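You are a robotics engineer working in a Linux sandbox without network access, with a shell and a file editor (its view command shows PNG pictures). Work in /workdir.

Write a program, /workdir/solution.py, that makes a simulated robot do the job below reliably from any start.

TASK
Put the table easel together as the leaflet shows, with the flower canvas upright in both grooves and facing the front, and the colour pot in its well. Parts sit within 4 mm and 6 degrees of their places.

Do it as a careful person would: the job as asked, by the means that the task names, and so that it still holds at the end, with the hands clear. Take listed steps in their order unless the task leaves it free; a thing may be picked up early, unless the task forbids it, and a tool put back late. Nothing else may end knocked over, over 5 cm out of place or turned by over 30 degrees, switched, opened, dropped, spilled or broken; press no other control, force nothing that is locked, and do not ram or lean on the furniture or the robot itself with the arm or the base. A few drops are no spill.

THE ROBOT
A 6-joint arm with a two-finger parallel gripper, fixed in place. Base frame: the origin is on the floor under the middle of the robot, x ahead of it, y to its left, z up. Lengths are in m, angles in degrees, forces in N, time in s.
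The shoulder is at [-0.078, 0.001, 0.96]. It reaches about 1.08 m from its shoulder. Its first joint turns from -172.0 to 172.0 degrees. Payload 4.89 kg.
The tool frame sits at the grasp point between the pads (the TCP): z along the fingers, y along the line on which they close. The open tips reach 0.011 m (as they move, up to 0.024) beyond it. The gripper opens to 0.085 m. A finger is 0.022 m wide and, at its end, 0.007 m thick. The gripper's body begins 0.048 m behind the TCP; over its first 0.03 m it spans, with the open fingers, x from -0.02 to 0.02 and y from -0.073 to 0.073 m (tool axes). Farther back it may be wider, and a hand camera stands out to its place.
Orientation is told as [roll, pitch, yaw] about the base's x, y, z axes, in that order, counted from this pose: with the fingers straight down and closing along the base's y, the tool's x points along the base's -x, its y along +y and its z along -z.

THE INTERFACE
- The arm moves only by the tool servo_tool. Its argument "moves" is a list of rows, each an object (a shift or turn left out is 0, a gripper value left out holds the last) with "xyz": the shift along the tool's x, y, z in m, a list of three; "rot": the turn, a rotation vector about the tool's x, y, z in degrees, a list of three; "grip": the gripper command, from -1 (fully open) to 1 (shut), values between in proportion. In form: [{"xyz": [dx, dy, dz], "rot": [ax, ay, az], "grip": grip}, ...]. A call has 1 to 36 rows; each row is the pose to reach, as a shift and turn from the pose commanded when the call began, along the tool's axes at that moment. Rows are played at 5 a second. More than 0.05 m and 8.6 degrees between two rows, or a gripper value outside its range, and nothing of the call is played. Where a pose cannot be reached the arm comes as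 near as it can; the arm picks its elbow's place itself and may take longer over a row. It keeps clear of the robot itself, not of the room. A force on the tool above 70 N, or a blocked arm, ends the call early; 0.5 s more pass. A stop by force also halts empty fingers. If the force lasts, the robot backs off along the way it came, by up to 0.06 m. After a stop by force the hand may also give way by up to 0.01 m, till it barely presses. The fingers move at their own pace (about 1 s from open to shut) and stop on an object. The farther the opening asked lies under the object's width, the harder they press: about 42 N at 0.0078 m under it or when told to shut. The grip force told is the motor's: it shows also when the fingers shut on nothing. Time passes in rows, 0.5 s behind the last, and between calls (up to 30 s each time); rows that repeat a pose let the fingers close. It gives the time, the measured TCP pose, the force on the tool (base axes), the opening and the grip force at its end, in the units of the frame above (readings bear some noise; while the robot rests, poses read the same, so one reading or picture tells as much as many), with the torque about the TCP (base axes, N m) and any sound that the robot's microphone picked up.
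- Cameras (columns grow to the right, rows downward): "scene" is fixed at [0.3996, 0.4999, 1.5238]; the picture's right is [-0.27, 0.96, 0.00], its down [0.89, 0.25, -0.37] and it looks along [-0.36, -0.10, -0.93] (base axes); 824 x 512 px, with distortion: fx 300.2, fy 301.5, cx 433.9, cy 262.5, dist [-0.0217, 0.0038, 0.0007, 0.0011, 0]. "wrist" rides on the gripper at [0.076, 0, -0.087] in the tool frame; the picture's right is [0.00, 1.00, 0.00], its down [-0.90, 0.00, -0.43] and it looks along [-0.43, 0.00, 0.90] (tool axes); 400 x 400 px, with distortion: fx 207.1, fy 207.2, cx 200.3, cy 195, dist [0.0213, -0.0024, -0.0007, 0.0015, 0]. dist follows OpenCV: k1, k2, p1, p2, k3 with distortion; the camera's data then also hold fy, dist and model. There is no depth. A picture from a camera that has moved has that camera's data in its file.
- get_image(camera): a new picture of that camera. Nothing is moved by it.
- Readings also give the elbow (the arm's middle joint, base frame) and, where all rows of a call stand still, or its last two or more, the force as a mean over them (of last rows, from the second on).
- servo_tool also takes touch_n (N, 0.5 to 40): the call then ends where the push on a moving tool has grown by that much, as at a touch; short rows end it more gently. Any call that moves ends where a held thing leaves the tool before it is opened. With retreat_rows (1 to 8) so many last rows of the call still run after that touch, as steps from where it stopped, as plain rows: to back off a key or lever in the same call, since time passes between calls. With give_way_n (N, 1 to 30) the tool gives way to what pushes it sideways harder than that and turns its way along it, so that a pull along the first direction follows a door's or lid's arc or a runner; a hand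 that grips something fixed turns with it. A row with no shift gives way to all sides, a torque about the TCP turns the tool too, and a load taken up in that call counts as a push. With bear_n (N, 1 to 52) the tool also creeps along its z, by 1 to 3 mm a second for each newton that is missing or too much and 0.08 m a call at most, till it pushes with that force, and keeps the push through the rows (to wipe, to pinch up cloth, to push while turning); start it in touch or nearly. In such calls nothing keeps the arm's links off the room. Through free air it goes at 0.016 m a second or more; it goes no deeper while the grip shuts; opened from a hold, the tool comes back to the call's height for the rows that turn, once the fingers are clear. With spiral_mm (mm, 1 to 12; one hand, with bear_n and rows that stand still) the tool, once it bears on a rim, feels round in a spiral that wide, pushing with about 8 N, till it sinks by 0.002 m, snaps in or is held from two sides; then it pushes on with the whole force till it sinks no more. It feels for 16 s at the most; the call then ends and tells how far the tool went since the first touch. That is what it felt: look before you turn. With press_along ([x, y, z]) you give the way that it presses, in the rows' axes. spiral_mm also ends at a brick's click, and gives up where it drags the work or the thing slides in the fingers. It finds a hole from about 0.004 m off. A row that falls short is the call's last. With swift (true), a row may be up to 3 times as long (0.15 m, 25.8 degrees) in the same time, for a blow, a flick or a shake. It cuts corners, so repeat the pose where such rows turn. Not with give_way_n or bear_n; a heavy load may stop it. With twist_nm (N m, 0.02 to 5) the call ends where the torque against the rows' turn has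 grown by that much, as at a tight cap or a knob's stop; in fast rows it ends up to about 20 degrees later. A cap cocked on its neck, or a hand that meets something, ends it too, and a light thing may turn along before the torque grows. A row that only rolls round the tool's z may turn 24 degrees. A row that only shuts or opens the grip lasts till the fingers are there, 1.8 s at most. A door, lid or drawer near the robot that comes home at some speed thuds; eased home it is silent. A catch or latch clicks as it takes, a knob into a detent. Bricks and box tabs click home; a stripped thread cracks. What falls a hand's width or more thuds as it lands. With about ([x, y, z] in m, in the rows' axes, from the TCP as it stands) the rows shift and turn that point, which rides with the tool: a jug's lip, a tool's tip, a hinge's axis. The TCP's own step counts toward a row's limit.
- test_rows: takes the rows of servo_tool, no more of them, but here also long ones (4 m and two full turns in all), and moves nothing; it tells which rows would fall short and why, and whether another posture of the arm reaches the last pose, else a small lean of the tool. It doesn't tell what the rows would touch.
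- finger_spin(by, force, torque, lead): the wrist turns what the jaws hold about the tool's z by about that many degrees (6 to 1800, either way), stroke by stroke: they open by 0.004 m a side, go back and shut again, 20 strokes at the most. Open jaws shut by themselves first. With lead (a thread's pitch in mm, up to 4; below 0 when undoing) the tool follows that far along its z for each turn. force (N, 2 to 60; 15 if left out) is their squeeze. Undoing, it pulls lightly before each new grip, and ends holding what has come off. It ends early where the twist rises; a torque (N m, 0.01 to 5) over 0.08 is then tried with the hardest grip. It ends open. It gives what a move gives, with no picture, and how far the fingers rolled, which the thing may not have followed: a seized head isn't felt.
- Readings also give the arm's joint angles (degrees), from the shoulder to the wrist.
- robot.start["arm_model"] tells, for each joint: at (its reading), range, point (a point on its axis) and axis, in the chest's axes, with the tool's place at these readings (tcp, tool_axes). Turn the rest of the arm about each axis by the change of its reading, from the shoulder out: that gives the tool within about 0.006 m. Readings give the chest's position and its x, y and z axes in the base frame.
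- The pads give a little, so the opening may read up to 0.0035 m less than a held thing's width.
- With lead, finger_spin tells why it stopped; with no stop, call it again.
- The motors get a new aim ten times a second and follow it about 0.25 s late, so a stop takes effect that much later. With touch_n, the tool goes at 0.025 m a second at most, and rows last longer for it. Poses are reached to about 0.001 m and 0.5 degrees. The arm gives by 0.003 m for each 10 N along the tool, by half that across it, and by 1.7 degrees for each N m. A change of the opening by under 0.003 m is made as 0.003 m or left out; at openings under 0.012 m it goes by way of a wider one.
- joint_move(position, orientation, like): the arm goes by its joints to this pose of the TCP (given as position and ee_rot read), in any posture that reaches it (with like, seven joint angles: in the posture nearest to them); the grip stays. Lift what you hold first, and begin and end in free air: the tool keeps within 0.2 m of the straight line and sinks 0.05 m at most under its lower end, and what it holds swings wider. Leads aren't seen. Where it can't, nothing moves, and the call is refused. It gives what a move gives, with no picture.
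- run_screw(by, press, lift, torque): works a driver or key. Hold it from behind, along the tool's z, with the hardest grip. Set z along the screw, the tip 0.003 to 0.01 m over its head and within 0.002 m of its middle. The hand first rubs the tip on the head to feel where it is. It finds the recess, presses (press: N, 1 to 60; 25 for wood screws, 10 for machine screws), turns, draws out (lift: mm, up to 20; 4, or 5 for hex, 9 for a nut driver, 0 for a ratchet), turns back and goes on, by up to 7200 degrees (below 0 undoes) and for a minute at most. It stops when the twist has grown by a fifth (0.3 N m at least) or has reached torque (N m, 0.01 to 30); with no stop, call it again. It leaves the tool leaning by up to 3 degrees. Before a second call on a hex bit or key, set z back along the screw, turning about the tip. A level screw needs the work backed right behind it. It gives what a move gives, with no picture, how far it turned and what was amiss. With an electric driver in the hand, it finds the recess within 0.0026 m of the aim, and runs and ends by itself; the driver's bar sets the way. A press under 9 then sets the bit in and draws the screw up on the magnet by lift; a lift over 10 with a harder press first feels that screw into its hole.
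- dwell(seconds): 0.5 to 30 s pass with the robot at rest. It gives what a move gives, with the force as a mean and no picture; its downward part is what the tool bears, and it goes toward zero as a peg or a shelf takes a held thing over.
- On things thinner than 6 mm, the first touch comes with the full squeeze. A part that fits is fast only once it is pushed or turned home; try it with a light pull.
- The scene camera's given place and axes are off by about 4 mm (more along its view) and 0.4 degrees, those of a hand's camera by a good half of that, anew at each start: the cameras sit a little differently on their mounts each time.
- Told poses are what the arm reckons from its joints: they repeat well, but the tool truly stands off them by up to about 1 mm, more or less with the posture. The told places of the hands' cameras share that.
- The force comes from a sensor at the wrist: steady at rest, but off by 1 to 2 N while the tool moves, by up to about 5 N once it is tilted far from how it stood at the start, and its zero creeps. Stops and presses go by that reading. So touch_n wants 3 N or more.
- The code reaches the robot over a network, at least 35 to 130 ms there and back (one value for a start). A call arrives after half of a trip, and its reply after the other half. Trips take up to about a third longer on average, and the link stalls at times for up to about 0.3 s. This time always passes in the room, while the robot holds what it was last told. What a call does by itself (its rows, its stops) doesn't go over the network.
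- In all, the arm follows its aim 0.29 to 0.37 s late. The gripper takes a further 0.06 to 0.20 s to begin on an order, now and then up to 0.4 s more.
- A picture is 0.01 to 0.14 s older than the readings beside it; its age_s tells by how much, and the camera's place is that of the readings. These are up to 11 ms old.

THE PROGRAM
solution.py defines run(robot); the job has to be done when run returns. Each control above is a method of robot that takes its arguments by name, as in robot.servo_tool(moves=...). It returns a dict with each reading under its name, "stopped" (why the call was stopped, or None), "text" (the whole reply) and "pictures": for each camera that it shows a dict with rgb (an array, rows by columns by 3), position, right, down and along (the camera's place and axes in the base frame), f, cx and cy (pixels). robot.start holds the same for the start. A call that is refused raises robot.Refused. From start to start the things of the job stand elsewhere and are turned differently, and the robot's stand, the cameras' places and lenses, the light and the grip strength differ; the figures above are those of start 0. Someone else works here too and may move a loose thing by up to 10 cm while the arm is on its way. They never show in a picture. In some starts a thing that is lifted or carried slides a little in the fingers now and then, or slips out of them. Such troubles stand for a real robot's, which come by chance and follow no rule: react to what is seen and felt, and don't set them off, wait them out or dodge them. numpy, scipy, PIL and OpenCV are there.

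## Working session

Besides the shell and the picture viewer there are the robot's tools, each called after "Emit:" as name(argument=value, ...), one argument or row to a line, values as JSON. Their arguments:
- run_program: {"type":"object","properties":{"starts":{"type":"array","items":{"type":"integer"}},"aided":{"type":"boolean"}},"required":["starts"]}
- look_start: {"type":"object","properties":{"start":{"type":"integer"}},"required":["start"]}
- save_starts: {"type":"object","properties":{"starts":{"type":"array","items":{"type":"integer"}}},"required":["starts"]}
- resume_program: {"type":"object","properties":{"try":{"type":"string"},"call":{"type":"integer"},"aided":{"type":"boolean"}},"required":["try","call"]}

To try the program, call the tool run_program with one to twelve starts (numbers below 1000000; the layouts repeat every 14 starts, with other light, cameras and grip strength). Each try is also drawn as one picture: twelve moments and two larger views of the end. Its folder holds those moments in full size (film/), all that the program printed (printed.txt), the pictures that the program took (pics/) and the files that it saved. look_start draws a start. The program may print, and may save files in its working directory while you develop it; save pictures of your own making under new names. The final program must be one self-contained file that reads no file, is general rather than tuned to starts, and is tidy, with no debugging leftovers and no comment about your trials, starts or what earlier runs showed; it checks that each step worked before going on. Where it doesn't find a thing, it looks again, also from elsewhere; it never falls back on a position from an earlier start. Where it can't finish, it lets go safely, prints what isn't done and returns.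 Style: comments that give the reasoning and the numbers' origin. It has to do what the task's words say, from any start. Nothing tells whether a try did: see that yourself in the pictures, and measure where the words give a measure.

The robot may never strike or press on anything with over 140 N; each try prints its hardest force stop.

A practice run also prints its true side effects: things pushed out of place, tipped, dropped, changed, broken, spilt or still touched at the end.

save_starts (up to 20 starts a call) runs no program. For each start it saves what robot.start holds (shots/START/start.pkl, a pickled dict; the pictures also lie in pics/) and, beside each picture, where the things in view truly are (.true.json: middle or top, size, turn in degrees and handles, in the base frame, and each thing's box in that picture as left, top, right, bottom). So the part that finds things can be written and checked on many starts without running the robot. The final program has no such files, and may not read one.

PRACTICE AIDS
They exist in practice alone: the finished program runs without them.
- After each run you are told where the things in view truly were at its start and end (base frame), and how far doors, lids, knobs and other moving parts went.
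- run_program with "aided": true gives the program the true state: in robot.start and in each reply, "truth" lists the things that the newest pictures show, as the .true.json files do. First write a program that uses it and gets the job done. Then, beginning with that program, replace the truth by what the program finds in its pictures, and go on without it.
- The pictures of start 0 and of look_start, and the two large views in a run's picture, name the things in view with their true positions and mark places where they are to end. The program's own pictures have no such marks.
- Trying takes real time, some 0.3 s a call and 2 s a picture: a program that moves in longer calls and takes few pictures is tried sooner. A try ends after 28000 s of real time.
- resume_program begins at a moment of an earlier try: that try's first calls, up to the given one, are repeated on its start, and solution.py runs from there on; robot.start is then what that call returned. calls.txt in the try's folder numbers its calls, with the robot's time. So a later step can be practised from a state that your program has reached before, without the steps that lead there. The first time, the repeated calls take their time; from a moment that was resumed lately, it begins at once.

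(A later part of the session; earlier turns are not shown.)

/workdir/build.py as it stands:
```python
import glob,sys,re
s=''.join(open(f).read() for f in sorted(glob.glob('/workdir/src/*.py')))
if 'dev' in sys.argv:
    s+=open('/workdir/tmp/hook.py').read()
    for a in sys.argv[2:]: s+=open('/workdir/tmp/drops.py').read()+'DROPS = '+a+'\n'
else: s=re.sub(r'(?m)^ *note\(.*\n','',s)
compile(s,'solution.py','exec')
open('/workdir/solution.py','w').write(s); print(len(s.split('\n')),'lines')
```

```bash
cd /workdir && cat src/h_find.py src/h_plan.py
```

```text
# ----------------------------------------------------------------------------
# Finding parts in pictures
# ----------------------------------------------------------------------------

Sighting = collections.namedtuple("Sighting", "score pose")
CONVINCING = 0.4  # for the share of the edges that show, times the share of the outline with the right colour
NEARBY = 0.14     # someone may move a thing by 0.1 m


class Finder:
    def __init__(self, room, white_point):
        self.room, self.white_point = room, white_point

    def colour(self, part, shot):
        if part.material not in shot.masks:
            shot.masks[part.material] = likeness(shot, self.white_point, part.material)
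        return shot.masks[part.material]

    def showing(self, part, pose, shots, share=0.25):
        """Those shots in which the part would show at this pose."""
        points, others = apply(pose, part.shape.core), self.room.things(part)
        return [shot for shot in shots if shot.sees(points, others).mean() > share]

    def judge(self, part, guess, shots, doubt, pivot=None, in_front=False):
        """Fits the part near the guess, and scores how well its edges and its colour agree."""
        # The ledge covers most of the foot.
        shots = shots if in_front else self.showing(part, guess, shots, 0.1 if part.shape is FOOT else 0.25)
        others = [] if in_front else self.room.things(part)
        if not shots:
            return Sighting(0.0, guess)
        pose, agreement = fit(part.shape, guess, shots, doubt, others, pivot)
        points = apply(pose, part.coloured)
        fills = [shot.sample(self.colour(part, shot), points[None])[0][seen].mean() if seen.any() else 0
                 for shot in shots for seen in [shot.sees(points, others)]]
        note("judge", part.name, np.array(agreement) * 100, np.array(fills) * 100, err(part.shape, pose))
        # The foot's top is so like the board in colour that only its edges tell.
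        # A part on the easel may look bleached, from one side or under a lamp; very good edges make up for that.
        fill = 0.8 if part.shape is FOOT else max(np.mean(fills), 0.3) if part.seated else min(fills)
        return Sighting(np.mean(agreement) * fill, pose)

    def lay(self, part, rough):
        """The part at rest on the board or the table, near this rough pose, and how far off that may be."""
        shape, board = part.shape, self.room.board
        up, middle = rough[2, :3], apply(rough, shape.middle)
        axes = [Z, -Z, unit(up * [1, 1, 0])] if part.round else [X, Y, Z, -X, -Y, -Z]
        swing = Rotation.align_vectors([Z], [rough[:3, :3] @ max(axes, key=lambda axis: axis @ up)])[0]
        pose = frame(middle, swing.as_matrix() @ rough[:3, :3]) @ frame(-shape.middle)
        pose = shift(z=board[2, 3] - apply(pose, shape.corners)[:, 2].min()) @ pose
        share = (BOARD.distance(apply(inverse(board) @ pose, shape.core) * [1, 1, 0] - 4 * MM * Z) < 0).mean()
        if 0 < share < 0.7:  # astride the board's edge it may slope, by as much as an earlier fit has found
            return rough if swing.magnitude() > np.radians(2) else shift(z=-3 * MM) @ pose, spread((5, 5, 3), (4, 4, 6))
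        tilt = 1.2 if shape is POST else 0.3  # the posts are loose in their stand
        return shift(z=0 if share else BOARD.boxes[0, 2, 0]) @ pose, spread((5, 5, 0.7), (tilt, tilt, 6))

    def confirm(self, part, rough, shots):
        """Fits the part near a rough pose: at rest on the floor or, if it is upset, also leaning on something."""
        guess, doubt = self.lay(part, rough)
        sightings = [self.judge(part, guess, shots, doubt)]
        if part.upset:
            leaning = self.judge(part, rough, shots, spread(3, 3))
            # A free fit always hugs the edges a little better, without being the truer for it.
            sightings.append(leaning._replace(score=leaning.score - 0.05))
        score, pose = max(sightings, key=lambda sighting: sighting.score)
        if part.shape is POST and pose[2, 2] < -0.5:
            pose = pose @ END_FOR_END
        sunk = max(0, -self.room.floor_gap(apply(pose, part.shape.corners)))
        return Sighting(score * self.room.over_table(apply(pose, part.shape.middle)), shift(z=sunk) @ pose)

    def centre_lengthwise(self, part, sighting, shots):
        """The best of the sighting and its like further along the part, as long edges agree wherever it is put."""
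        along = X if part.shape in (LEDGE, BAR) else Z if part.shape is POST and part.upset else None
        if along is None or sighting.score > 0.85:
            return sighting
        shifted = [self.confirm(part, sighting.pose @ frame(by * MM * along), shots)
                   for by in (-30, -20, -10, 10, 20, 30)]
        return max([sighting] + shifted, key=lambda other: other.score)

    def homes(self, part):
        """The places that the board is laid out to give the part, which are worth a look first."""
        places = {CANVAS: [CANVAS_STAND_ON_BOARD], POST: [POST_STAND_ON_BOARD @ shift(x * MM) for x in (35, -35)]}
        return [self.room.board @ place for place in places.get(part.shape, [])]

    def level_guesses(self, part, shots, centre, half_x, half_y):
        """Poses at which the part's footprint, standing or lying as it was laid out, matches its colour."""
        board, others = self.room.board, self.room.things(part)
        for up in part.rests[:2 if part.round else 1]:
            rest = part.shape.resting(up)
            height = apply(rest, part.shape.corners)[:, 2].max()
            level = max(height / 2, height - 15 * MM)
            chart = Chart(frame(centre * [1, 1, 0] + (board[2, 3] + level - 3 * MM) * Z, board[:3, :3]),
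                          half_x, half_y, 2.5 * MM)
            values, count = chart.paint(shots, lambda shot: self.colour(part, shot), others)

            def footprint(points):
                return np.any([part.shape.distance(apply(inverse(rest), points + z * Z)) < 0
                               for z in np.linspace(2 * MM, height - 2 * MM, 3)], axis=0)

            yaws = [0] if up is Z and part.round else range(0, 360, 6 if part.shape.radius > 0.05 else 30)
            score, yaw = chart.match(values, (count > 0) & self.room.over_table(chart.points), footprint,
                                     part.shape.radius, 10 * MM, yaws)
            for value, place in chart.peaks(score, yaw, 2, 0.02):
                if value > 0.2:
                    yield from (place @ turn(Z, flip) @ rest for flip in ((0,) if up is Z else (0, 180)))

    def find_foot(self, around, shots):
        """The best sighting of the foot near a pose. It is sought by its edges, as it is nearly the board's colour."""
        chart, fields = Chart(around, NEARBY, NEARBY, 4 * MM), [edge_field(shot) for shot in shots]
        offsets, yaws = (chart.points - around[:3, 3]).reshape(-1, 1, 3), np.arange(-36, 37, 3)

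        def merit(pose, shot, field):
            points, tangents = (column[::6] for column in FOOT.edges(apply(inverse(pose), shot.eye)))
            run = shot.project(apply(pose, points + MM * tangents)) - shot.project(apply(pose, points))
            twice = 2 * np.arctan2(run[:, 1], run[:, 0])
            seen = shot.sample(field, apply(pose, points) + offsets)
            return (seen * np.c_[np.cos(twice), np.sin(twice)]).mean((1, 2))

        merits = np.array([sum(merit(around @ turn(Z, yaw), *view) for view in zip(shots, fields)) for yaw in yaws])
        merits = merits.reshape(-1, *chart.points.shape[:2])
        peaks = chart.peaks(merits.max(0), yaws[merits.argmax(0)], 4, 10 * MM)
        return max((self.confirm(self.room.foot, guess, shots) for _, guess in peaks), key=lambda seen: seen.score)

    def unexplained(self, part, shot):
        """The part's colour in the shot, toned down where a known part of the same material accounts for it."""
        known = np.zeros(shot.rgb.shape[:2], np.uint8)
        for other in [self.room.foot] + self.room.parts:
            if other is not part and other.material == part.material and other.pose is not None:
                for hull in other.shape.hulls:
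                    pixels = shot.project(apply(other.pose, hull)).clip(-1e4, 1e4)
                    cv2.fillConvexPoly(known, cv2.convexHull(pixels.round().astype(np.int32)), 1)
        return self.colour(part, shot) * np.where(ndimage.maximum_filter(known, 5), np.float32(0.4), 1)

    def carve(self, part, shots, layers):
        """How well each point, in layers of a grid, has the part's colour in all the shots that see it."""
        others, masks = self.room.things(part), [self.unexplained(part, shot) for shot in shots]
        for points in layers:
            seen = np.array([shot.sees(points, others) for shot in shots])
            colours = np.array([shot.sample(mask, points) for shot, mask in zip(shots, masks)])
            # Fewer than two views tell little either way.
            belief = np.where(seen, colours, 1).min(0) * np.array([0.15, 0.3, 1])[seen.sum(0).clip(0, 2)]
            yield belief * self.room.over_table(points)

    def free_guesses(self, part, shots, centre, half_x, half_y):
        """Poses of any attitude in which the part fills space that has its colour from all sides."""
        board, shape, cell = self.room.board, part.shape, max(3 * MM, half_x / 120)
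        chart = Chart(frame(centre * [1, 1, 0] + (board[2, 3] - 7 * MM) * Z, board[:3, :3]), half_x, half_y, cell)
        volume = np.array(list(self.carve(part, shots, (chart.points + z * Z for z in np.arange(0, 0.2, cell))))).T
        volume = ndimage.gaussian_filter(volume, 0.7) + ndimage.gaussian_filter(volume, 2.5)
        random, points, count = np.random.default_rng(0), (part.coloured[:100] - shape.middle) / cell, 1200

        def merit(middles, turns):
            cells = middles[:, None] + points @ turns.as_matrix().transpose(0, 2, 1)
            return ndimage.map_coordinates(volume, cells.transpose(2, 0, 1), order=1).mean(1)

        # A swarm of poses starts where the colour is, and each climbs by ever smaller random steps.
        odds = volume.ravel().astype(float) ** 6 + 1e-12
        middles = np.c_[np.unravel_index(random.choice(volume.size, count, p=odds / odds.sum()), volume.shape)] * 1.0
        turns = Rotation.random(count, random_state=0)
        merits = merit(middles, turns)
        for step in np.geomspace(0.4, 0.02, 80):
            moved = middles + random.normal(size=(count, 3)) * step * shape.radius / cell / 2
            turned = Rotation.from_rotvec(random.normal(size=(count, 3)) * step) * turns
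            trials = merit(moved, turned)
            better = trials > merits
            middles[better], turns[better], merits[better] = moved[better], turned[better], trials[better]
        # Colour alone does not tell which side is up, so all the unlike poses go on to be judged by their edges.
        kept = []
        for k in np.argsort(-merits)[:count // 2]:
            axes = turns[k].as_matrix()
            marks = np.r_[middles[k] * cell / (15 * MM), 2.2 * axes[:, 2], 2.2 * axes[:, 1] * (not part.round)]
            if len(kept) < 24 and merits[k] > 0.5 and all(np.linalg.norm(marks - other) > 1 for other in kept):
                kept.append(marks)
                yield chart.pose @ frame(chart.local[0, 0] + middles[k] * cell, axes) @ frame(-shape.middle)

    def sift(self, part, guesses, shots):
        """The likeliest few of these guesses at a fallen part, or of their look-alikes turned over."""
        middle, size = frame(part.shape.middle), np.ptp(part.shape.corners, axis=0)
        doubt = spread(4, np.where(size > 0.6 * size.max(), 12, 3))  # the turn about a long axis is the least sure
        for keep, turns in ((3, [0]), (4, [0, 90, 180, 270])):
            pivots = [guess @ middle @ turn(X, degrees) for guess in guesses for degrees in turns]
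            sightings = [self.judge(part, pivot @ inverse(middle), shots, doubt, pivot) for pivot in pivots]
            guesses = [sighting.pose for sighting in sorted(sightings, key=lambda sighting: -sighting.score)[:keep]]
        return guesses

    def search(self, part, shots, *stretch):
        """The convincing sightings of the part in a stretch of the table (centre, half x, half y), the best first."""
        found = [self.confirm(part, home, shots) for home in self.homes(part)]
        if not any(sighting.score > CONVINCING for sighting in found):
            found += [self.confirm(part, guess, shots) for guess in self.level_guesses(part, shots, *stretch)]
        if part.upset:
            guesses = [self.room.place(part), *self.free_guesses(part, shots, *stretch)]
            found += [self.confirm(part, guess, shots) for guess in self.sift(part, guesses, shots)]
        return sorted((s for s in found if s.score > CONVINCING), key=lambda sighting: -sighting.score)

    def painted(self, pose, shots):
        """The share of the canvas's front that is brightly coloured, were it at this pose; 0 if unseen."""
        face = Chart(pose @ shift(0, -6 * MM, 45 * MM) @ turn(X, 90), 50 * MM, 35 * MM, 2 * MM)
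        shares = []
        for shot in shots:
            seen = shot.sees(face.points, self.room.things(self.room.part(CANVAS)))
            if seen.mean() > 0.4 and angle(shot.eye - face.pose[:3, 3], face.pose[:3, 2]) < 72:
                colours = shot.sample(shot.log, face.points)[seen]
                tints = colours - colours.mean(1, keepdims=True)
                shares.append((np.linalg.norm(tints - np.median(tints, axis=0), axis=1) > 0.1).mean())
        return max(shares, default=0.0)


# ----------------------------------------------------------------------------
# Choosing grasps
# ----------------------------------------------------------------------------

MAX_LEAN = 50        # degrees; further over, the hand's body comes too near the table
STANDOFF = 55 * MM   # the fingers come in and leave along their own axis for this far

Hold = collections.namedtuple("Hold", "cost grasp tool opening")
Transfer = collections.namedtuple("Transfer", "cost take put")


class Planner:
    def __init__(self, room):
        self.room = room

    def leeway(self, part, tool, grasp, opening, rise):
        """The hand's least clearance while it comes in open, and while it carries the part `rise` upward."""
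        room, least = self.room, np.inf
        stations = [(tool @ shift(z=-back), opening) for back in np.linspace(0, STANDOFF, 4)]
        stations += [(shift(z=up) @ stations[-1][0], opening) for up in (0.03, 0.06, 0.09) if lean(tool) > 5]
        stations += [(shift(z=up) @ tool, grasp.width) for up in np.linspace(0, rise, 2 + int(rise / 0.03))]
        for station, width in stations:
            points = apply(station, hand(width)[1].skin)
            if room.floor_gap(points) < FLOOR_MARGIN or not room.reachable(station):
                return 0.0
            least = min(least, room.gap(points, part))
            if least < 1 * MM:
                break
        return least

    def hold(self, part, grasp, pose, rise, spare, limit=np.inf, symmetries=None):
        """The best way to have the hand in this grasp with the part at this pose, or None."""
        options = []
        for symmetry in symmetries or part.symmetries:
            tool = pose @ symmetry @ grasp.tool
            # Only a fallen part is worth having one finger much lower than the other.
            posture = lean(tool) < MAX_LEAN and (abs(tool[2, 1]) < 0.45 or part.upset) and self.room.arm.posture(tool)
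            if posture:
                # Upright is best, with the tips level, the wrist's roll near its middle and the elbow well bent.
                cost = ((lean(tool) / 25) ** 2 + 8 * abs(tool[2, 1]) + (posture.roll / 150) ** 2
                        + 2 * ramp(posture.elbow, 35, 14))
                # If the part is still where a like hold has been tried, that one may well fail again.
                cost += 2.5 * sum(apart(tool, earlier) < 20 * MM and np.abs(tool - earlier).max() < 0.5
                                  for earlier in part.tried)
                options += [(cost + 0.7 * k, tool, min(grasp.width + extra, FULL_OPENING))
                            for k, extra in enumerate(spare)]
        best = None
        for cost, tool, opening in sorted(options, key=lambda option: option[0]):
            if cost >= limit:
                break
            leeway = self.leeway(part, tool, grasp, opening, rise)
            # The camera has to see how the part sits in the fingers.
            sight = self.room.in_sight(apply(tool, self.room.arm.mount[:3, 3]), apply(pose, part.shape.core), part)
            cost += 5 * ramp(leeway, 7 * MM, 1 * MM) + 15 * ramp(sight, 0.7, 0.3)
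            if leeway >= 1 * MM and cost < limit:
                best, limit = Hold(cost, grasp, tool, opening), cost
        return best

    def take(self, part, grasp, pose, limit=np.inf):
        return self.hold(part, grasp, pose, 40 * MM, SPARE_TO_TAKE, limit)

    def put(self, part, grasp, pose, rise, limit=np.inf):
        return self.hold(part, grasp, pose, rise + 15 * MM, SPARE_TO_PUT, limit)

    def direct(self, part, start, limit=np.inf):
        """The best transfer from the start straight to the part's seat, once its turn has come, or None."""
        best, seat = None, self.room.place(part)

        def least_cost(grasp):
            return grasp.cost + (lean(seat @ grasp.tool) / 25) ** 2

        with self.room.built_up_to(part):
            for grasp in sorted(part.grasps, key=least_cost):
                hopeful = not grasp.skew and lean(seat @ grasp.tool) < MAX_LEAN and least_cost(grasp) < limit
                take = hopeful and self.take(part, grasp, start, limit - least_cost(grasp))
                put = take and self.put(part, grasp, seat, part.entry, limit - grasp.cost - take.cost)
                if put:
                    limit = grasp.cost + take.cost + put.cost
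                    best = Transfer(limit, take, put)
        return best

    def press(self, part):
        """A tool pose in which the shut fingertips, or their lower edge, rest on the knob's top once it is home."""
        top = frame(np.r_[self.room.post_top(part.side)[:2], self.room.place(part)[2, 3] + KNOB_HEIGHT])
        for tilt, edge in ((0, 0), (15, 10 * MM), (30, 10 * MM)):
            hold = self.hold(part, Grasp(0, turn(Y, tilt) @ DOWN @ shift(edge, 0, -fingertip(0)), 0), top, 0.03, [0])
            if hold:
                return hold.tool
        raise Trouble(f"the {part.name}'s top is out of reach")

    def squaring(self, part):
        """A hold on a knob that sits on its post, with the fingers closing the way that it leans, or None."""
        top = self.room.post_top(part.side)
        leaning = apply(part.pose, part.shape.middle) - top
        upright = frame(np.r_[top[:2], part.pose[2, 3]]) @ turn(Z, np.degrees(np.arctan2(-leaning[0], leaning[1])))
        spins = [turn(Z, half + off) for half in (0, 180) for off in (0, 15, -15)]
        holds = (self.hold(part, grasp, upright, 0, SPARE_TO_TAKE, symmetries=spins)
                 for grasp in sorted(part.grasps, key=lambda grasp: grasp.cost + lean(grasp.tool) / 25))
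        return next(filter(None, holds), None)

    def regrip(self, part):
        """The best hold for easing a part that sits on the easel to its place, or None."""
        best, limit, move = None, np.inf, self.room.correction(part, part.pose)
        for grasp in part.grasps:
            hold = not grasp.skew and self.hold(part, grasp, part.pose, 0, SPARE_TO_PUT, limit - grasp.cost)
            if hold and self.leeway(part, move @ hold.tool, grasp, hold.opening, 0) >= 1 * MM:
                best, limit = hold, grasp.cost + hold.cost
        return best

    def free_places(self, part, rest, near):
        """For each spot in the board's front half, the poses in which the part could rest there with room round it."""
        room, shape = self.room, part.shape
        spots = [room.board @ shift(x, y) for x in np.arange(-0.25, 0.26, 0.05) for y in (-0.05, -0.09, -0.01)]
        wish = 0.8 * near + 0.2 * room.arm.shoulder  # a short way off, toward the robot
        for spot in sorted(spots, key=lambda spot: np.hypot(*(spot[:3, 3] - wish)[:2])):
            poses = [spot @ shift(z=3 * MM) @ turn(Z, yaw) @ shape.resting(rest)
                     for yaw in ([0] if part.round and rest[2] else range(0, 360, 30))]
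            yield [pose for pose in poses if room.gap(apply(pose, shape.skin), part) > 25 * MM
                   and (np.abs(apply(inverse(room.board) @ pose, shape.corners)[:, :2]) < (0.32, 0.14)).all()]

    def parkings(self, part, takes, rests):
        """For one rest and free spot after another, the transfers that leave the part there, the best first."""
        for rest in rests if takes else ():
            for poses in self.free_places(part, rest, takes[0].tool[:3, 3]):
                transfers = []
                for pose in poses:
                    best, limit = None, np.inf
                    for take in takes:
                        put = self.put(part, take.grasp, pose, 0, limit - take.grasp.cost - take.cost)
                        if put:
                            limit = take.grasp.cost + take.cost + put.cost
                            best = Transfer(limit, take, put)
                    transfers += [best] * bool(best)
                if transfers:
                    yield sorted(transfers, key=lambda transfer: transfer.cost)

    def stopover(self, part):
        """A transfer to a place from which a second grasp gets the part to its seat, else to a better rest, or None."""
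        takes = [take for grasp in part.grasps if (take := self.take(part, grasp, part.pose))]
        takes.sort(key=lambda take: take.grasp.cost + take.cost)
        for rest in part.rests:
            for firsts in itertools.islice(self.parkings(part, takes, [rest]), 6):
                best, limit = None, np.inf
                for first in firsts:
                    second = self.direct(part, first.put.tool @ inverse(first.put.grasp.tool), limit - first.cost)
                    if second:
                        best, limit = first, first.cost + second.cost
                if best:
                    return best
        return next(self.parkings(part, takes, part.rests[:part.rank(part.pose)]), [None])[0]

    def snatch(self, part):
        """Any hold at all on a knob or the pot, for getting it out of a corner where no grasp fits, or None."""
        level = inverse(part.pose) @ frame(apply(part.pose, part.shape.middle))
        grasps = []
        for yaw in range(0, 360, 15):
            closing = level @ turn(Z, yaw)
            width = np.ptp(part.shape.skin @ closing[:3, 1]) / MM  # widest from edge to edge, which holds least well
            grasps += pinches(width, [(0, 0, 0)], LEANS, (8, 4, 1), (0,), (0, 12, -12), (0, 5, -5), closing, width / 4)
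        best, limit = None, np.inf
        for grasp in sorted(grasps, key=lambda grasp: grasp.cost):
            hold = self.hold(part, grasp._replace(rough=True), part.pose, 40 * MM, SPARE_IN_CORNER,
                             limit - grasp.cost, [np.eye(4)])
            if hold:
                best, limit = hold, grasp.cost + hold.cost
        return best

    def refuge(self, part, take):
        """Where to leave a held part that is not to go to its seat: on a free spot, else where it came from."""
        parkings = next(self.parkings(part, [take], part.rests), None)
        return parkings[0].put.tool if parkings else take.tool
```

```bash
cd /workdir && cat src/i_look.py src/k_job.py
```

```text
# ----------------------------------------------------------------------------
# Looking about with the hand camera
# ----------------------------------------------------------------------------

# Views of the whole table, as (x, y, bearing) in the board's frame. Later sweeps look into what the first one hides.
SWEEPS = [[(-0.27, 0.02, 90), (0, 0.02, 90), (0.24, 0.02, 90)],
          [(0.3, 0.08, 30), (0.05, 0.12, 0), (-0.1, 0.12, 180), (-0.35, 0.08, 150)],
          [(-0.45, 0.1, 90), (-0.15, 0.15, -90), (0.1, 0.15, -90), (0.4, -0.05, 0)]]
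# Views all round the foot, as (distance, bearing, slant). They tell a shifted camera from a turned one.
CALIBRATION_VIEWS = [(0.17, 90, 0), (0.2, 0, 15), (0.33, -90, 0), (0.17, -90, -15), (0.2, 180, 0), (0.25, 90, 30)]
PAINTED = 0.06  # the flowers cover over a tenth of the canvas's front


class OutOfView(Trouble):
    """The hand camera can't be brought to bear on a place."""


class Lookout:
    """Keeps the room's model true to what the cameras show."""

    def __init__(self, arm, room):
        self.arm, self.room = arm, room
        self.finder = None

    def look(self, target, distance, bearing, slant=0, part=None):
        """A shot of the target; with a part, from where little hides that part. The bearing counts on the board."""
        room = self.room
        tools = list(itertools.islice(room.viewpoints(target, distance, heading(room.board) + bearing, slant),
                                      40 if part else 3))
        if part:
            points = apply(part.pose, part.shape.core)
            tools.sort(key=lambda tool: -min(0.8, room.in_sight(apply(tool, self.arm.mount[:3, 3]), points, part)))
        for tool in tools[:3]:
            if room.route(self.arm.aim, tool, tight=10 * MM):
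                room.travel(tool)
                if self.arm.gap < FULL_OPENING - 3 * MM:  # open fingers hide the least
                    self.arm.grip(FULL_OPENING)
                return self.arm.shoot()
        raise OutOfView("found no place to look from")

    def survey(self, sweep):
        return [self.look(apply(self.room.board, [x, y, 0]), 0.42, bearing) for x, y, bearing in sweep]

    def first_glances(self):
        """Shots that might show the board: from where the arm stands, then from higher up and to either side."""
        arm = self.arm
        shots = [arm.scene(), arm.shoot()]
        yield shots
        high = shift(z=0.15) @ arm.aim
        for swing in (0, -30, -60, 30, 60):
            tool = frame(arm.shoulder) @ turn(Z, swing) @ frame(-arm.shoulder) @ high
            if arm.posture(tool) and not arm.glide(tool):
                shots += [arm.scene(), arm.shoot()]
                yield shots

    def find_board(self):
        """Measures the board, and returns the shots that show it."""
        room = self.room
        for shots in self.first_glances():
            for _ in range(2):
                score, room.board = guess_board(shots)
                if score < 0.35:
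                    break
                # Till the kit has been found, the hand keeps above its tallest part.
                room.fixtures = {Shape([slab(400, -200, 200, 0, 190)], spacing=500): room.board}
                shots = self.survey(SWEEPS[0])
                room.board, agreement = fit(BOARD, guess_board(shots)[1], shots, spread((8, 8, 4), (0.1, 0.1, 2)))
                note("board", score, np.array(agreement) * 100)
                if np.mean(agreement) > 0.6:
                    room.set_board(room.board)
                    self.finder = Finder(room, board_colour(shots, room.board))
                    return shots
        raise Trouble("the work board is not to be seen")

    def search_table(self, part, shots):
        return self.finder.search(part, shots, apply(self.room.board, [0, 0.05, 0]), 0.6, 0.28)

    def take_stock(self):
        """Finds the board and the parts, and calibrates the hand camera on the foot."""
        room, arm, foot = self.room, self.arm, self.room.foot
        overview = self.find_board()
        for shots in itertools.chain([overview], map(self.survey, SWEEPS[1:])):
            if foot.pose is None:
                score, pose = self.finder.find_foot(room.board @ FOOT_ON_BOARD, shots)
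                foot.pose = pose if score > CONVINCING else None
            for part in room.parts:
                found = part.pose is None and self.search_table(part, shots)
                if found:
                    part.pose = found[0].pose
            if all(part.pose is not None for part in [foot] + room.parts):
                break
        if foot.pose is None:
            raise Trouble("the easel's foot is not to be found")
        shots = overview + [self.look(apply(foot.pose, 36 * MM * Z), *view) for view in CALIBRATION_VIEWS]
        arm.mount, foot.pose = calibrate(shots, arm.mount, FOOT, foot.pose, room.things(foot))
        note("calibrated", untwist(inverse(arm.told_mount) @ arm.mount) * 1000, err(FOOT, foot.pose))
        level = shift(z=foot.pose[2, 3] - room.board[2, 3]) @ room.board
        room.set_board(fit(BOARD, level, overview, spread((4, 4, 0.1), (0.05, 0.05, 0.5)))[0])
        note("board", untwist(room.board) * 1000)
        self.refresh(overview)

    def refresh(self, shots, *without):
        """Follows up the loose parts that ought to show in the shots."""
        for part in self.room.parts:
            if part.pose is not None and not part.seated and part not in without:
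                clear = self.finder.showing(part, part.pose, shots, 0.8)
                found = clear and self.nearby(part, clear)
                if found:
                    part.pose = found.pose

    def nearby(self, part, shots):
        """A sighting of the part where it was last seen, or else not far from there, or None."""
        found = [self.finder.confirm(part, part.pose, shots)]
        if part.upset or found[0].score <= CONVINCING:  # a wrong side up can be convincing too
            reach = NEARBY + part.shape.radius
            found += self.finder.search(part, shots, apply(part.pose, part.shape.middle), reach, reach)
        best = max(found, key=lambda sighting: sighting.score)
        return self.finder.centre_lengthwise(part, best, shots) if best.score > CONVINCING else None

    def leads(self, part):
        """Places where the part may be: where it was last seen, then wherever new surveys show its like."""
        if part.pose is not None:
            yield part.pose
        for sweep in SWEEPS:
            shots = self.survey(sweep)
            self.refresh(shots, part)
            for sighting in self.search_table(part, shots)[:2]:
                yield sighting.pose

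    def locate(self, part):
        """Measures a loose part from two sides, an upset one from four, and returns these shots."""
        swings = (-130, -40, 40, 130) if part.upset else (-40, 40)
        for part.pose in self.leads(part):
            for _ in range(2):
                middle = apply(part.pose, part.shape.middle)
                bearing = np.degrees(np.arctan2(*(middle - self.arm.shoulder)[1::-1])) - heading(self.room.board)
                shots = []
                for swing in swings:
                    with contextlib.suppress(OutOfView):
                        shots.append(self.look(middle, 0.18 + part.shape.radius, bearing + swing, 15, part))
                sighting = self.nearby(part, shots) if len(shots) > 1 else None
                if sighting is None:
                    break
                part.pose = sighting.pose
                if np.linalg.norm(apply(part.pose, part.shape.middle) - middle) < 30 * MM:
                    self.refresh(shots, part)
                    return shots
        part.pose, part.upset = None, True
        raise Trouble(f"the {part.name} is not to be found")

    def face_canvas(self, shots):
        """Settles which side of the canvas is its front, by the paint on it."""
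        canvas = self.room.part(CANVAS)
        for flip in (None, 0, 180):
            if flip is not None:
                bearing = heading(canvas.pose) + flip + 90 - heading(self.room.board)
                shots = shots + [self.look(apply(canvas.pose, CANVAS.middle), 0.22, bearing, 30)]
            sides = [canvas.pose, canvas.pose @ turn(Z, 180)]
            paint = [self.finder.painted(pose, shots) for pose in sides]
            note("paint", paint)
            if max(paint) > PAINTED:
                canvas.pose = sides[np.argmax(paint)]
                return
        raise Trouble("the canvas shows no flowers on either side")

    def measure_seated(self, part, shots):
        """Fits a part that has been set on the easel, allowing for the play that it has there."""
        room, place = self.room, self.room.place(part)
        if part.shape is POST:
            # It rocks about the middle of its socket. Half of its last lean is expected, so that errors can't add up.
            pivot = upended(place @ shift(z=SOCKET_DEPTH / 2), part.pose[:3, 2] + Z)
            return self.finder.judge(part, pivot @ shift(z=-SOCKET_DEPTH / 2), shots,
                                     spread((0.3, 0.3, 0.7), (1, 1, 0.01)), pivot)
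        guess = upended(shift(z=place[2, 3] - part.pose[2, 3]) @ part.pose, Z)
        doubt = spread((2, 1.5, 3), (3, 3, 0.01) if part.round else (0.5, 0.5, 1.5))  # round parts may sit cocked
        if part.shape is CANVAS and room.part(BAR).seated:
            doubt = spread((0.7, 0.7, 0.2), 0.3)  # it is shut in, and only its side edges show
        return self.finder.judge(part, guess, shots, doubt, frame(apply(guess, part.shape.middle), place[:3, :3]))

    def sight_easel(self, near, shots):
        """Sightings of the foot and of each part on it, with the easel taken to stand near this pose."""
        room, foot = self.room, self.room.foot
        room.move_easel(near)
        sighting = self.finder.judge(foot, near, shots, spread((2, 2, 0.05), (0.01, 0.01, 0.7)))
        room.move_easel(sighting.pose)
        return {foot: sighting} | {part: self.measure_seated(part, shots) for part in room.parts if part.seated}

    def measure_easel(self, shots):
        """Sightings of the foot and of each part on it, also if the easel has been pushed."""
        foot = self.room.foot
        sightings = self.sight_easel(foot.pose, shots)
        if sightings[foot].score < 1.3 * CONVINCING:  # some way off, half of its edges would still agree
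            pushed = self.sight_easel(self.finder.find_foot(foot.pose, shots).pose, shots)
            sightings = max(sightings, pushed, key=lambda found: sum(seen.score for seen in found.values()))
            self.room.move_easel(sightings[foot].pose)
        return sightings

    def inspect(self):
        """Measures the easel from two sides. A part that three such looks don't show there counts as loose again."""
        room, foot = self.room, self.room.foot
        unseen = [foot] + [part for part in room.parts if part.seated]
        for bearings in ((55, 125), (35, 145), (75, 105)):
            facing = heading(inverse(room.board) @ foot.pose)
            shots = [self.look(apply(foot.pose, 0.11 * Z), 0.26, facing + bearing, 45) for bearing in bearings]
            for part, seen in self.measure_easel(shots).items():
                if part in unseen and seen.score > (0.8 if part is foot else 0.6) * CONVINCING:
                    part.pose = seen.pose
                    unseen.remove(part)
                    note("misfit", part.name, "%.2f" % room.misfit(part), (inverse(room.place(part)) @ part.pose @ frame(part.shape.middle))[:3, 3] * 1000 - part.shape.middle * 1000)
            if not unseen:
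                return shots
        if foot in unseen:
            raise Trouble("the easel is no longer to be seen")
        for part in unseen:
            part.pose, part.seated = None, False
        return shots


# ----------------------------------------------------------------------------
# The job
# ----------------------------------------------------------------------------

MOUNTINGS = 6    # attempts at each part
STOPOVERS = 4    # in one attempt; a part that lies upside down takes two
CORRECTIONS = 2  # for each part that sits off its place
GOOD_FIT = 0.65  # of the task's tolerance; the rest is kept for what the measuring may be off by


class Job:
    def __init__(self, robot):
        self.arm = Arm(robot)
        self.room = Room(self.arm)
        self.lookout = Lookout(self.arm, self.room)
        self.planner = Planner(self.room)
        self.handler = Handler(self.arm, self.room, self.lookout)

    def mount(self, part):
        """Takes the part to its seat, by way of free spots on the board if one grasp can't do it."""
        handler = self.handler
        for _ in range(STOPOVERS + 1):
            shots = self.lookout.locate(part)
            if part.shape is CANVAS:
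                self.lookout.face_canvas(shots)
            if self.room.entered(part, part.pose):
                part.seated = True
                self.correct(part)  # what has merely fallen in may not be home
                return
            if transfer := self.planner.direct(part, part.pose):
                note("direct", transfer.cost, lean(transfer.take.tool), lean(transfer.put.tool))
                handler.pick_up(part, transfer.take, shots)
                handler.carry(part, transfer.put)
                handler.insert(part, transfer.put)
                if part.shape is KNOB:
                    handler.press_home(self.planner.press(part))
                return
            if transfer := self.planner.stopover(part):
                note("stopover", transfer.cost, lean(transfer.take.tool), lean(transfer.put.tool), transfer.take.grasp.skew)
                handler.pick_up(part, transfer.take, shots)
                handler.set_down(transfer.put)
            elif part.shape in (KNOB, POT) and (hold := self.planner.snatch(part)):
                note("snatch", hold.cost, lean(hold.tool), hold.grasp.width, hold.opening, hold.grasp.skew)
                handler.grasp(part, hold)
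                handler.bring_down(self.planner.refuge(part, hold))
                handler.let_go()
            else:
                break
        raise Trouble(f"no grasp gets the {part.name} to its seat")

    def correct(self, part):
        if part.shape is KNOB and part.pose[2, 3] - self.room.place(part)[2, 3] > 2 * MM:
            hold = self.planner.squaring(part)  # pressing would only jam a knob that sits cocked
            if hold:
                self.handler.square_up(hold)
            self.handler.press_home(self.planner.press(part))
            return
        hold = self.planner.regrip(part)
        if hold is None:
            raise Trouble(f"the {part.name} sits off its place, where the fingers can't get at it")
        self.handler.straighten(part, hold)

    def steps(self):
        """What to do next, as (action, part): the leaflet's order, with each part put right before the next."""
        room, tried = self.room, collections.Counter()
        while True:
            todo = [(self.correct, part) if part.seated else (self.mount, part) for part in room.parts
                    if not part.seated or (room.misfit(part) > GOOD_FIT and tried[self.correct, part] < CORRECTIONS)]
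            if not todo or tried[todo[0]] == MOUNTINGS:
                return
            tried[todo[0]] += 1
            yield todo[0]

    def attempt(self, action, *arguments):
        """The action's result; after trouble None, with the hand empty and clear."""
        try:
            return action(*arguments)
        except Trouble as trouble:
            print(f"Trouble: {trouble}.")
        handler = self.handler
        # What is on its way in is let go there. Hanging askew, it would pull the posts out with it.
        if handler.laden() and not self.room.entered(handler.held, handler.carried()):
            handler.bring_down(self.planner.refuge(handler.held, handler.taken))
        handler.let_go()
        return None

    def assemble(self):
        """Does the job as far as it goes, and returns the last shots of the easel."""
        self.lookout.take_stock()
        for action, part in self.steps():
            note("=====", action.__name__, part.name, part.side)
            self.attempt(action, part)
            if part.pose is None:  # if it has fallen on the easel unseen, it spoils the measuring
                self.attempt(self.lookout.locate, part)
            shots = self.attempt(self.lookout.inspect) or self.lookout.inspect()
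        return shots

    def shortfalls(self, shots):
        """What the last look at the easel shows to be undone."""
        room = self.room
        missing = [part.name for part in room.parts if not part.seated]
        if missing:
            yield f"the easel lacks its {', '.join(missing)}"
        for part in room.parts:
            if part.seated and room.misfit(part) > 1:
                yield f"the {part.name} sits off its place"
        canvas = room.part(CANVAS)
        if canvas.seated and shots and self.lookout.finder.painted(canvas.pose, shots) < PAINTED:
            yield "the flowers don't face the front"

    def run(self):
        shots = []
        try:
            shots = self.assemble()
        except Trouble as trouble:
            print(f"Giving up: {trouble}.")
        undone = list(self.shortfalls(shots))
        print(f"Not done: {'; '.join(undone)}." if undone else "The easel is together.")


def run(robot):
    Job(robot).run()
```

```bash
cd /workdir && cat src/j_hand.py; cat tmp/drops.py
```

```text
# ----------------------------------------------------------------------------
# Taking, fitting and letting go
# ----------------------------------------------------------------------------

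HOVER = 9 * MM   # above the first contact; from there on the part is lowered by feel
FINE = 0.8 * MM  # the arm stops 0.3 s late; with rows this short that adds 3 N to a touch
COARSE = 4 * MM
TOUCH = 3.5      # N; a knob that is pushed on a rim with 8 N tips in the fingers
# A knob's fit takes 14 N or more. Arm and fingers give 0.5 mm a newton: these overtravels press with 30 and 38 N.
OVERTRAVELS = (15 * MM, 19 * MM)
# Sideways offsets to try when a part lands on a rim. The holes catch what is within 1.1 mm of their middle.
POKES = sorted((np.array([i + j % 2 / 2, j * 0.87, 0]) * 1.6 * MM for i in range(-3, 3) for j in range(-2, 3)),
               key=np.linalg.norm)[:19]
SLIDE_REACH = 20  # px; how far a held part's edges are followed

Outline = collections.namedtuple("Outline", "offsets weight edges")


class Handler:
    def __init__(self, arm, room, lookout):
        self.arm, self.room, self.lookout = arm, room, lookout
        self.held = None     # the part in the fingers
        self.taken = None    # the hold that it was taken with
        self.outline = None  # how it looked between the fingers when it was last measured there
        self.slid = False    # whether it has slid since it was taken

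    @property
    def in_hand(self):
        return self.room.load[1]

    def carried(self):
        """The held part's pose in the room."""
        return self.arm.tool @ self.in_hand

    def gripping(self):
        return self.held is not None and self.arm.gap > self.taken.grasp.width - 5 * MM

    def last_look(self, part):
        """Makes sure that nobody has moved the part since it was measured, and returns the shot."""
        finder, shot = self.lookout.finder, self.arm.shoot()
        if not part.seated and finder.showing(part, part.pose, [shot]):
            if finder.judge(part, part.pose, [shot], spread(1, 1)).score < 0.75 * CONVINCING:
                raise Trouble(f"the {part.name} is no longer where it was")
        return shot

    def grasp(self, part, hold, shots=()):
        """Takes hold of the part. With the shots that it was measured in, it is measured anew on the way in."""
        arm, room, tool = self.arm, self.room, hold.tool
        part.tried.append(tool)
        arm.grip(hold.opening)
        room.travel(tool @ shift(z=-STANDOFF))
        if shots:
            pose = self.lookout.finder.confirm(part, part.pose, shots + [self.last_look(part)]).pose
            mended = pose @ inverse(part.pose) @ tool
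            if apart(mended, tool) > 6 * MM or np.abs(mended - tool)[:3, :3].max() > 0.15:  # more than was planned for
                raise Trouble(f"the {part.name} does not lie as it seemed to")
            tool, part.pose = mended, pose
            arm.glide(tool @ shift(z=-STANDOFF), COARSE)
        part.upset = True  # till it has been set down again
        if arm.creep(tool @ shift(z=hold.grasp.graze), 5) and apart(arm.tool, tool) > 2 * MM:
            raise Trouble(f"the fingers met something on their way to the {part.name}")
        self.last_look(part)
        arm.grip(0)
        # In a sound grip the opening reads within 0.5 mm of the width, or 2 mm less with a pad on the ledge's well.
        # A skewed hand spans the part's edges.
        sound = -2.6 * MM < arm.gap - hold.grasp.width < (7 if hold.grasp.skew else 2.5) * MM
        if not (arm.gap > hold.grasp.width / 2 if hold.grasp.rough else sound):
            arm.grip(hold.opening)
            raise Trouble(f"the fingers did not get the {part.name}")
        # Closing centres the part between the pads, but does not make up for where the hand fell short.
        room.load = (part.shape, frame(apply(inverse(arm.tool), tool[:3, 3]) * [1, 0, 1]) @ inverse(hold.grasp.tool))
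        self.held, self.taken, self.slid, part.pose = part, hold._replace(tool=arm.tool), False, None

    def shoot_load(self):
        """A shot of the held part, placed in the tool frame."""
        shot = self.arm.shoot()
        note("truth", err(self.held.shape, shot.tool @ self.in_hand))
        shot.camera, shot.tool, shot.gap = self.arm.mount, np.eye(4), self.taken.grasp.width
        return shot

    def pads(self):
        """The middle of the pads' grip in the tool frame, its z turned about the closing line to point down."""
        down = -self.arm.tool[2, :3]
        return shift(z=fingertip(self.taken.grasp.width) - 8 * MM) @ turn(Y, np.degrees(np.arctan2(down[0], down[2])))

    def measure_load(self, shot, guess, doubt):
        """Fits the held part, and notes where each of its edges lies in the picture and how clear it is."""
        part = self.held
        sighting = self.lookout.finder.judge(part, guess, [shot], doubt, self.pads(), in_front=True)
        if sighting.score < 0.6 * CONVINCING:
            raise Trouble(f"the {part.name} does not sit in the fingers as it should")
        self.room.load = (part.shape, sighting.pose)
        note("truth2", err(part.shape, self.carried()))
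        offsets, clearness = Edges(shot, part.shape, sighting.pose, [], 2).nearest()
        edges = Edges(shot, part.shape, sighting.pose, [], SLIDE_REACH)
        edges.weight *= clearness
        self.outline = Outline(offsets[:, None], edges.weight / edges.support(offsets[:, None]), edges)

    def pick_up(self, part, hold, shots):
        """Grasps the part, measures it between the fingers while it still stands, and lifts it."""
        self.grasp(part, hold, shots)
        # One view tells distance only to 2 mm, so the picture may mend the planned grasp by little.
        aside = 0.3 + abs(self.arm.gap - hold.grasp.width) / MM / 2
        doubt = spread((0.5, aside, 0.5), (0.3 + abs(hold.grasp.skew), 0.5, 0.5))
        self.measure_load(self.shoot_load(), self.in_hand, doubt)
        self.lift()
        self.check_hold()

    def lift(self):
        """Straight up, till the load is out of whatever it stood in."""
        arm, room = self.arm, self.room
        rise = 25 * MM
        while rise < 0.18 and room.reachable(shift(z=rise + 10 * MM) @ arm.aim):
            if room.gap(apply(shift(z=rise) @ self.carried(), self.held.shape.skin)) > 10 * MM:
                break
            rise += 10 * MM
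        if arm.creep(shift(z=rise) @ arm.aim, 10):
            raise Trouble(f"the {self.held.name} did not come up")

    def check_hold(self):
        """Finds out whether the part has slid in the fingers, and if so, how it sits now."""
        part, outline = self.held, self.outline
        if not self.gripping():
            raise Trouble(f"the {part.name} slipped out of the fingers")
        shot = self.shoot_load()
        edges = Edges(shot, part.shape, self.in_hand, [], SLIDE_REACH)
        edges.weight = outline.weight
        # Flat pads leave the part free only to slide between them and to swing about the closing line.
        # It slides mostly along the vertical, which is another way in the hand if the hand has tilted meanwhile.
        # A post that hangs plumb has no cause to swing, and the camera would hardly see that it had.
        pads, tilted = self.pads(), np.linalg.norm(self.arm.tool[2, :3] - self.taken.tool[2, :3])
        swing = 0.7 if part.shape is POST and angle(self.carried()[:3, 2], Z) < 10 else 5
        doubt = spread((1 + 4 * tilted, 0.3, 6), (0.7 + abs(self.taken.grasp.skew) / 2, swing, 0.7))

        def likeness_after(steps):
            shifts = outline.offsets + outline.edges.jacobian(pads) @ steps.T
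            return edges.support(shifts) - 0.01 * ((steps / doubt) ** 2).sum(1)

        slide = best_trial(likeness_after, doubt)
        still, slid = likeness_after(np.array([np.zeros(6), slide]))
        note("hold", "SLID" * int(slid > still + 0.1 or still < 0.45), "%.2f px" % (slid - still), "still %.2f" % still, slide * ([1000] * 3 + [57.3] * 3))
        # A new background alone makes a difference of up to 0.06, a slide of 2 mm mostly one of 0.2 or more.
        if slid > still + 0.1 or still < 0.45:
            guess = pads @ twist(slide) @ inverse(pads) @ self.in_hand
            self.measure_load(shot, guess, doubt * (0.4 if slid > 0.6 else 1))
            self.slid = True

    def release(self, opening):
        """Opens the fingers and draws them back."""
        self.held.pose = self.carried()
        self.arm.grip(max(opening, self.arm.gap + 6 * MM))
        self.held, self.room.load = None, None
        self.back_off()

    def back_off(self):
        self.arm.creep(self.arm.aim @ shift(z=-STANDOFF), 15, 5 * MM)

    def set_down(self, put):
        """Stands the held part on the board, away from its seat."""
        arm, part, spot = self.arm, self.held, put.tool @ inverse(put.grasp.tool)
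        self.room.travel(shift(z=25 * MM) @ spot @ inverse(self.in_hand))
        self.check_hold()
        tool = spot @ inverse(self.in_hand)
        rows = between(arm.aim, shift(z=5 * MM) @ tool, COARSE, 1)
        if not arm.play(rows + between(rows[-1], shift(z=-15 * MM) @ tool, FINE, 1), touch_n=TOUCH):
            raise Trouble(f"the {part.name} did not come down on the board")
        self.release(put.opening)
        part.upset = part.rank(part.pose) > 0  # in any other rest it may roll or topple

    def target(self, part):
        """The part's seat, going by the parts that it rests on as they were measured."""
        room, place = self.room, self.room.place(part)
        if part.shape is POT:
            return frame(apply(room.part(LEDGE).pose, WELL), place[:3, :3])
        if part.shape in (CANVAS, BAR):
            # The canvas has to line up with the ledge's groove, and the bar's groove with the canvas's top.
            under, top = (room.part(LEDGE), 17 * MM) if part.shape is CANVAS else (room.part(CANVAS), 87 * MM)
            offset = inverse(place) @ under.pose @ shift(z=top)
            return place @ shift(y=offset[1, 3]) @ turn(Z, heading(offset))
        return place

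    def way_in(self, part):
        """The part's poses, close together, from the hover to a little below its seat."""
        seat, top = self.target(part), self.room.post_top

        def above(height):
            return shift(z=height) @ seat

        # The posts rock in their sockets: their tops are met where they are, and then drawn upright.
        if part.shape in (LEDGE, BAR):
            # Held askew, the part catches the tops one after the other, however far apart they are.
            askew = turn(Z, np.degrees(np.arctan2(*(top(1) - top(-1))[1::-1]))) @ turn(Y, 2.5)
            drop, mouth = 2 * PITCH * np.sin(np.radians(2.5)), part.shape.rims[0, 2]

            def over(side, depth):
                return frame(top(side) - depth * Z) @ askew @ shift(-side * PITCH, 0, -mouth)

            legs = [(over(1, -HOVER), FINE), (over(1, 4 * MM), FINE), (over(-1, 4 * MM - drop), FINE),
                    (over(-1, 3 * MM), FINE), (above(part.entry - 22 * MM), 2 * MM), (above(10 * MM), COARSE)]
        elif part.shape is KNOB:
            legs = [(frame(top(part.side) + height * Z, seat[:3, :3]), FINE) for height in (HOVER, -5 * MM)]
            legs.append((above(5 * MM), FINE))
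        else:
            legs = [(above(part.entry + HOVER), FINE), (above(max(part.entry - 4 * MM, 6 * MM)), FINE),
                    (above(5 * MM), 2 * MM)]
        legs.append((above(-8 * MM), FINE))
        return [legs[0][0]] + [pose for (a, _), (b, step) in zip(legs, legs[1:]) for pose in line(a, b, step)]

    def spin(self, part, put):
        """Which of the part's look-alike turns the planned hold has it in."""
        return turn(Z, heading(inverse(self.room.place(part)) @ put.tool @ inverse(put.grasp.tool)))

    def carry(self, part, put):
        """Takes the held part to the hover above its seat."""
        hover = self.way_in(part)[0] @ self.spin(part, put)
        self.room.travel(shift(z=10 * MM) @ hover @ inverse(self.in_hand))
        self.check_hold()
        self.arm.creep(hover @ inverse(self.in_hand), TOUCH, 2 * MM)

    def insert(self, part, put):
        """Lowers the held part into its seat by feel. Where it lands on a rim, it tries a little to the side."""
        arm = self.arm
        way = [pose @ self.spin(part, put) for pose in self.way_in(part)]

        def descend(poke, touch):
            """Returns how far above its seat the part came to rest."""
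            level = self.carried()[2, 3]
            rows = [frame(poke) @ pose @ inverse(self.in_hand) for pose in way if pose[2, 3] < level + FINE / 2]
            if rows:
                arm.play(between(arm.aim, rows[0], FINE, 1) + rows[1:], touch_n=touch)
            if not self.gripping():
                raise Trouble(f"the {part.name} slipped out of the fingers")
            note("poke", poke * 1000, "height", (self.carried()[2, 3] - self.target(part)[2, 3]) * 1000)
            return self.carried()[2, 3] - self.target(part)[2, 3]

        # How far below the rim a part must get to count as in. A knob goes on freely for only 4 mm and then sticks.
        depth = {KNOB: 2.2 * MM, POST: 18 * MM}.get(part.shape, part.entry - 3 * MM)
        across = self.room.foot.pose[:3, 1]
        pokes = [y * MM * across for y in (0, 1, -1, 2, -2, 3, -3)] if part.shape is CANVAS else list(POKES)
        rim, landings = part.entry, []
        if self.slid and part.shape is KNOB:
            # The picture tells the slide to 2 mm only, so the post's top is gauged by a touch beside the hole.
            rim = descend(4 * MM * arm.tool[:3, 1], TOUCH)
            arm.glide(shift(z=5 * MM) @ arm.aim)
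        if part.shape is POST and angle((self.taken.tool @ self.in_hand)[:3, 2], Z) > 10:
            # The pictures hardly tell how far a post that was taken lying sticks out. A touch before its socket does.
            arm.glide(shift(z=10 * MM) @ arm.aim)
            longer = descend(-18 * MM * across, TOUCH) - rim
            arm.glide(shift(z=HOVER) @ arm.aim)
            # What was wrong in its length may have been put down to a swing: a quarter of a degree for each mm.
            self.measure_load(self.shoot_load(), self.in_hand @ shift(z=-longer),
                              spread(0.3, (0.7, 0.3 + abs(longer) / MM / 4, 0.3)))
            # Hanging 3 degrees askew it sticks this far in, and would lift the foot. Once let go, it slides home.
            depth = 10 * MM
        while pokes:
            poke = pokes.pop(0)
            height = descend(poke, TOUCH)
            if height < -6 * MM:
                raise Trouble(f"the {part.name} met nothing at its seat")
            if height < rim - depth:
                if part.shape is KNOB:
                    descend(poke, 7)
                self.release(put.opening)
                part.seated = True
                return
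            if height - 1 * MM > rim:
                # The part hangs lower in the fingers than it seemed, so an earlier landing may have been the seat.
                rim = height - 1 * MM
                pokes = [earlier for level, earlier in landings if level < rim - depth][:1] + pokes
            landings.append((height, poke))
            # Far enough up to leave the groove or the well, in case the part was in it after all.
            arm.glide(shift(z=(5 * MM if part.shape in (LEDGE, BAR) else max(rim - height, 0) + 8 * MM)) @ arm.aim)
            self.check_hold()
        raise Trouble(f"the {part.name} would not go into its seat")

    def press_home(self, home):
        """Presses a knob down from its top, as it would slide in the fingers before it is home."""
        arm = self.arm
        arm.grip(0)
        self.room.travel(shift(z=22 * MM) @ home)
        for overtravel in OVERTRAVELS + (None,):
            touched = arm.creep(shift(z=-5 * MM) @ home, TOUCH, 1.5 * MM)
            height = arm.tool[2, 3] - home[2, 3]
            note("pressed", height * 1000, touched)
            if not touched or height < 2 * MM or overtravel is None:
                break
            # The arm sags outward under the load. Coming back along the same line takes the knob back with it.
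            bottom = shift(z=-overtravel) @ home
            arm.play(between(arm.aim, bottom, 2 * MM, 1) + [bottom] * 3
                     + between(bottom, shift(z=height + 2 * MM) @ home, COARSE, 1), touch_n=40)
        arm.glide(shift(z=35 * MM) @ home, 10 * MM)

    def square_up(self, hold):
        """Shuts the flat pads on a cocked knob, which sets it upright on its post."""
        self.arm.grip(hold.opening)
        self.room.travel(hold.tool @ shift(z=-STANDOFF))
        if not self.arm.creep(hold.tool, 5):
            self.arm.grip(0)
            self.arm.grip(hold.opening)
        self.back_off()

    def straighten(self, part, hold):
        """Grips a part that sits off its place on the easel, and eases it there."""
        move = self.room.correction(part, part.pose)
        self.grasp(part, hold)
        self.arm.creep(move @ hold.tool, 6, FINE)
        self.release(hold.opening)

    def bring_down(self, refuge):
        """Takes a part that may sit anyhow in the fingers over the refuge, and lowers it till it rests on something."""
        arm, room = self.arm, self.room
        with contextlib.suppress(Trouble):
            self.lift()
            room.travel(shift(z=(55 if self.held.shape is POST else 30) * MM) @ refuge, touch_n=6)
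        if self.laden():
            height = room.body(arm.aim)[:, 2].min() - room.board[2, 3]
            arm.creep(shift(z=-height - 20 * MM) @ arm.aim, TOUCH, 1.2 * MM)

    def laden(self):
        """Whether the part is still in the fingers in any way; one that has slid may hang by some other edge."""
        if self.held is not None:
            self.arm.grip(0)
        return self.held is not None and self.arm.gap > 3 * MM

    def let_go(self):
        """Empties the hand and draws it clear."""
        if self.laden():
            self.release(self.taken.opening)
        else:
            self.held, self.room.load = None, None
            if self.room.clearance(self.arm.aim) < TRAVEL_MARGIN:
                self.back_off()


# Practice only: each part is let fall on its way, and where it lands is noted.
def _drops():
    import random
    plain = Handler.carry
    state = {"rng": None, "n": collections.Counter()}
    def carry(self, part, put):
        arm, room = self.arm, self.room
        rng = state["rng"] = state["rng"] or random.Random(str(arm.robot.start["position"]))
        if state["n"][part] >= DROPS.get(part.name, 0):
            return plain(self, part, put)
        state["n"][part] += 1
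        hover = shift(z=10 * MM) @ self.way_in(part)[0] @ self.spin(part, put) @ inverse(self.in_hand)
        here = arm.aim
        lowest = max(min(here[2, 3], hover[2, 3]), room.board[2, 3] + 50 * MM + here[2, 3] - room.body(here)[:, 2].min())
        rows = room.route(here, hover, lowest)
        k = rng.randrange(1, len(rows) + 1)
        rows = rows + rows[-1:] * 3
        if k > 30:
            arm.play(rows[:k - 30]); rows, k = rows[k - 30:], 30
        moves = [{"xyz": s[:3].tolist(), "rot": np.degrees(s[3:]).tolist()} for s in (untwist(inverse(arm.aim) @ p) for p in rows[:k + 3])]
        for m in moves[k:]:
            m["grip"] = float(np.clip(1 - 2 * (arm.gap + 0.008) / FULL_OPENING, -1, 1))
        arm._servo(moves); arm.aim = arm.tool
        note("DROP", part.name, "row", k, "of", len(rows) - 3, "at", apply(inverse(room.foot.pose) @ self.carried(), part.shape.middle) * 1000)
        arm.grip(0)
        arm.robot.dwell(seconds=2)
        arm.robot.get_image(camera="scene")
        for t in TRUTH or []:
            if t["name"].split()[-1] == part.name.split()[-1]:
                note("LANDED", t["name"], apply(inverse(room.foot.pose), t["centre"]) * 1000, "tilt", t.get("tilt"), "yaw", t.get("yaw"))
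        raise Trouble("dropped")
    Handler.carry = carry
_drops()
```

```bash
cd /workdir && python3 build.py dev '{"right post":1,"left post":1}' && python3 -c "import ast;ast.parse(open('solution.py').read())" && cat tmp/c.sh tmp/b.sh
```

```text
2174 lines
#!/bin/bash
# condensed trace: c.sh RUN [from-regex] [lines]
awk -v p="${2:-DROP}" '$0~p{f=1} f' /workdir/runs/$1/trace.txt | grep -v "servo\|^hold\|^truth \|^misfit\|judge foot" | awk '/picture/{printf "P%s ", $3; next} /^judge/{j=$0; n++; next} {if(n){print "   (" n " judges) last: " j; n=0}; print}' | cut -c1-200 | head -${3:-40}
for r in /workdir/runs/$1_start*; do echo "$(basename $r): $(grep -E '=====|^stopover|^snatch|^raise|!!|SLID|^poke' $r/trace.txt | sed -E 's/===== mount /|/; s/===== /|/; s/ -?[01]$//; s/^poke.*/./; s/^stopover.*/VIA/; s/^snatch.*/SNATCH/; s/hold SLID ([0-9.]+) px still ([-0-9.]+) /SLID\1/; s/!! Trouble: /!/; s/!! The easel is together./OK/' | cut -c1-50 | tr -d '\n' | tr -s ' ')"; done
```

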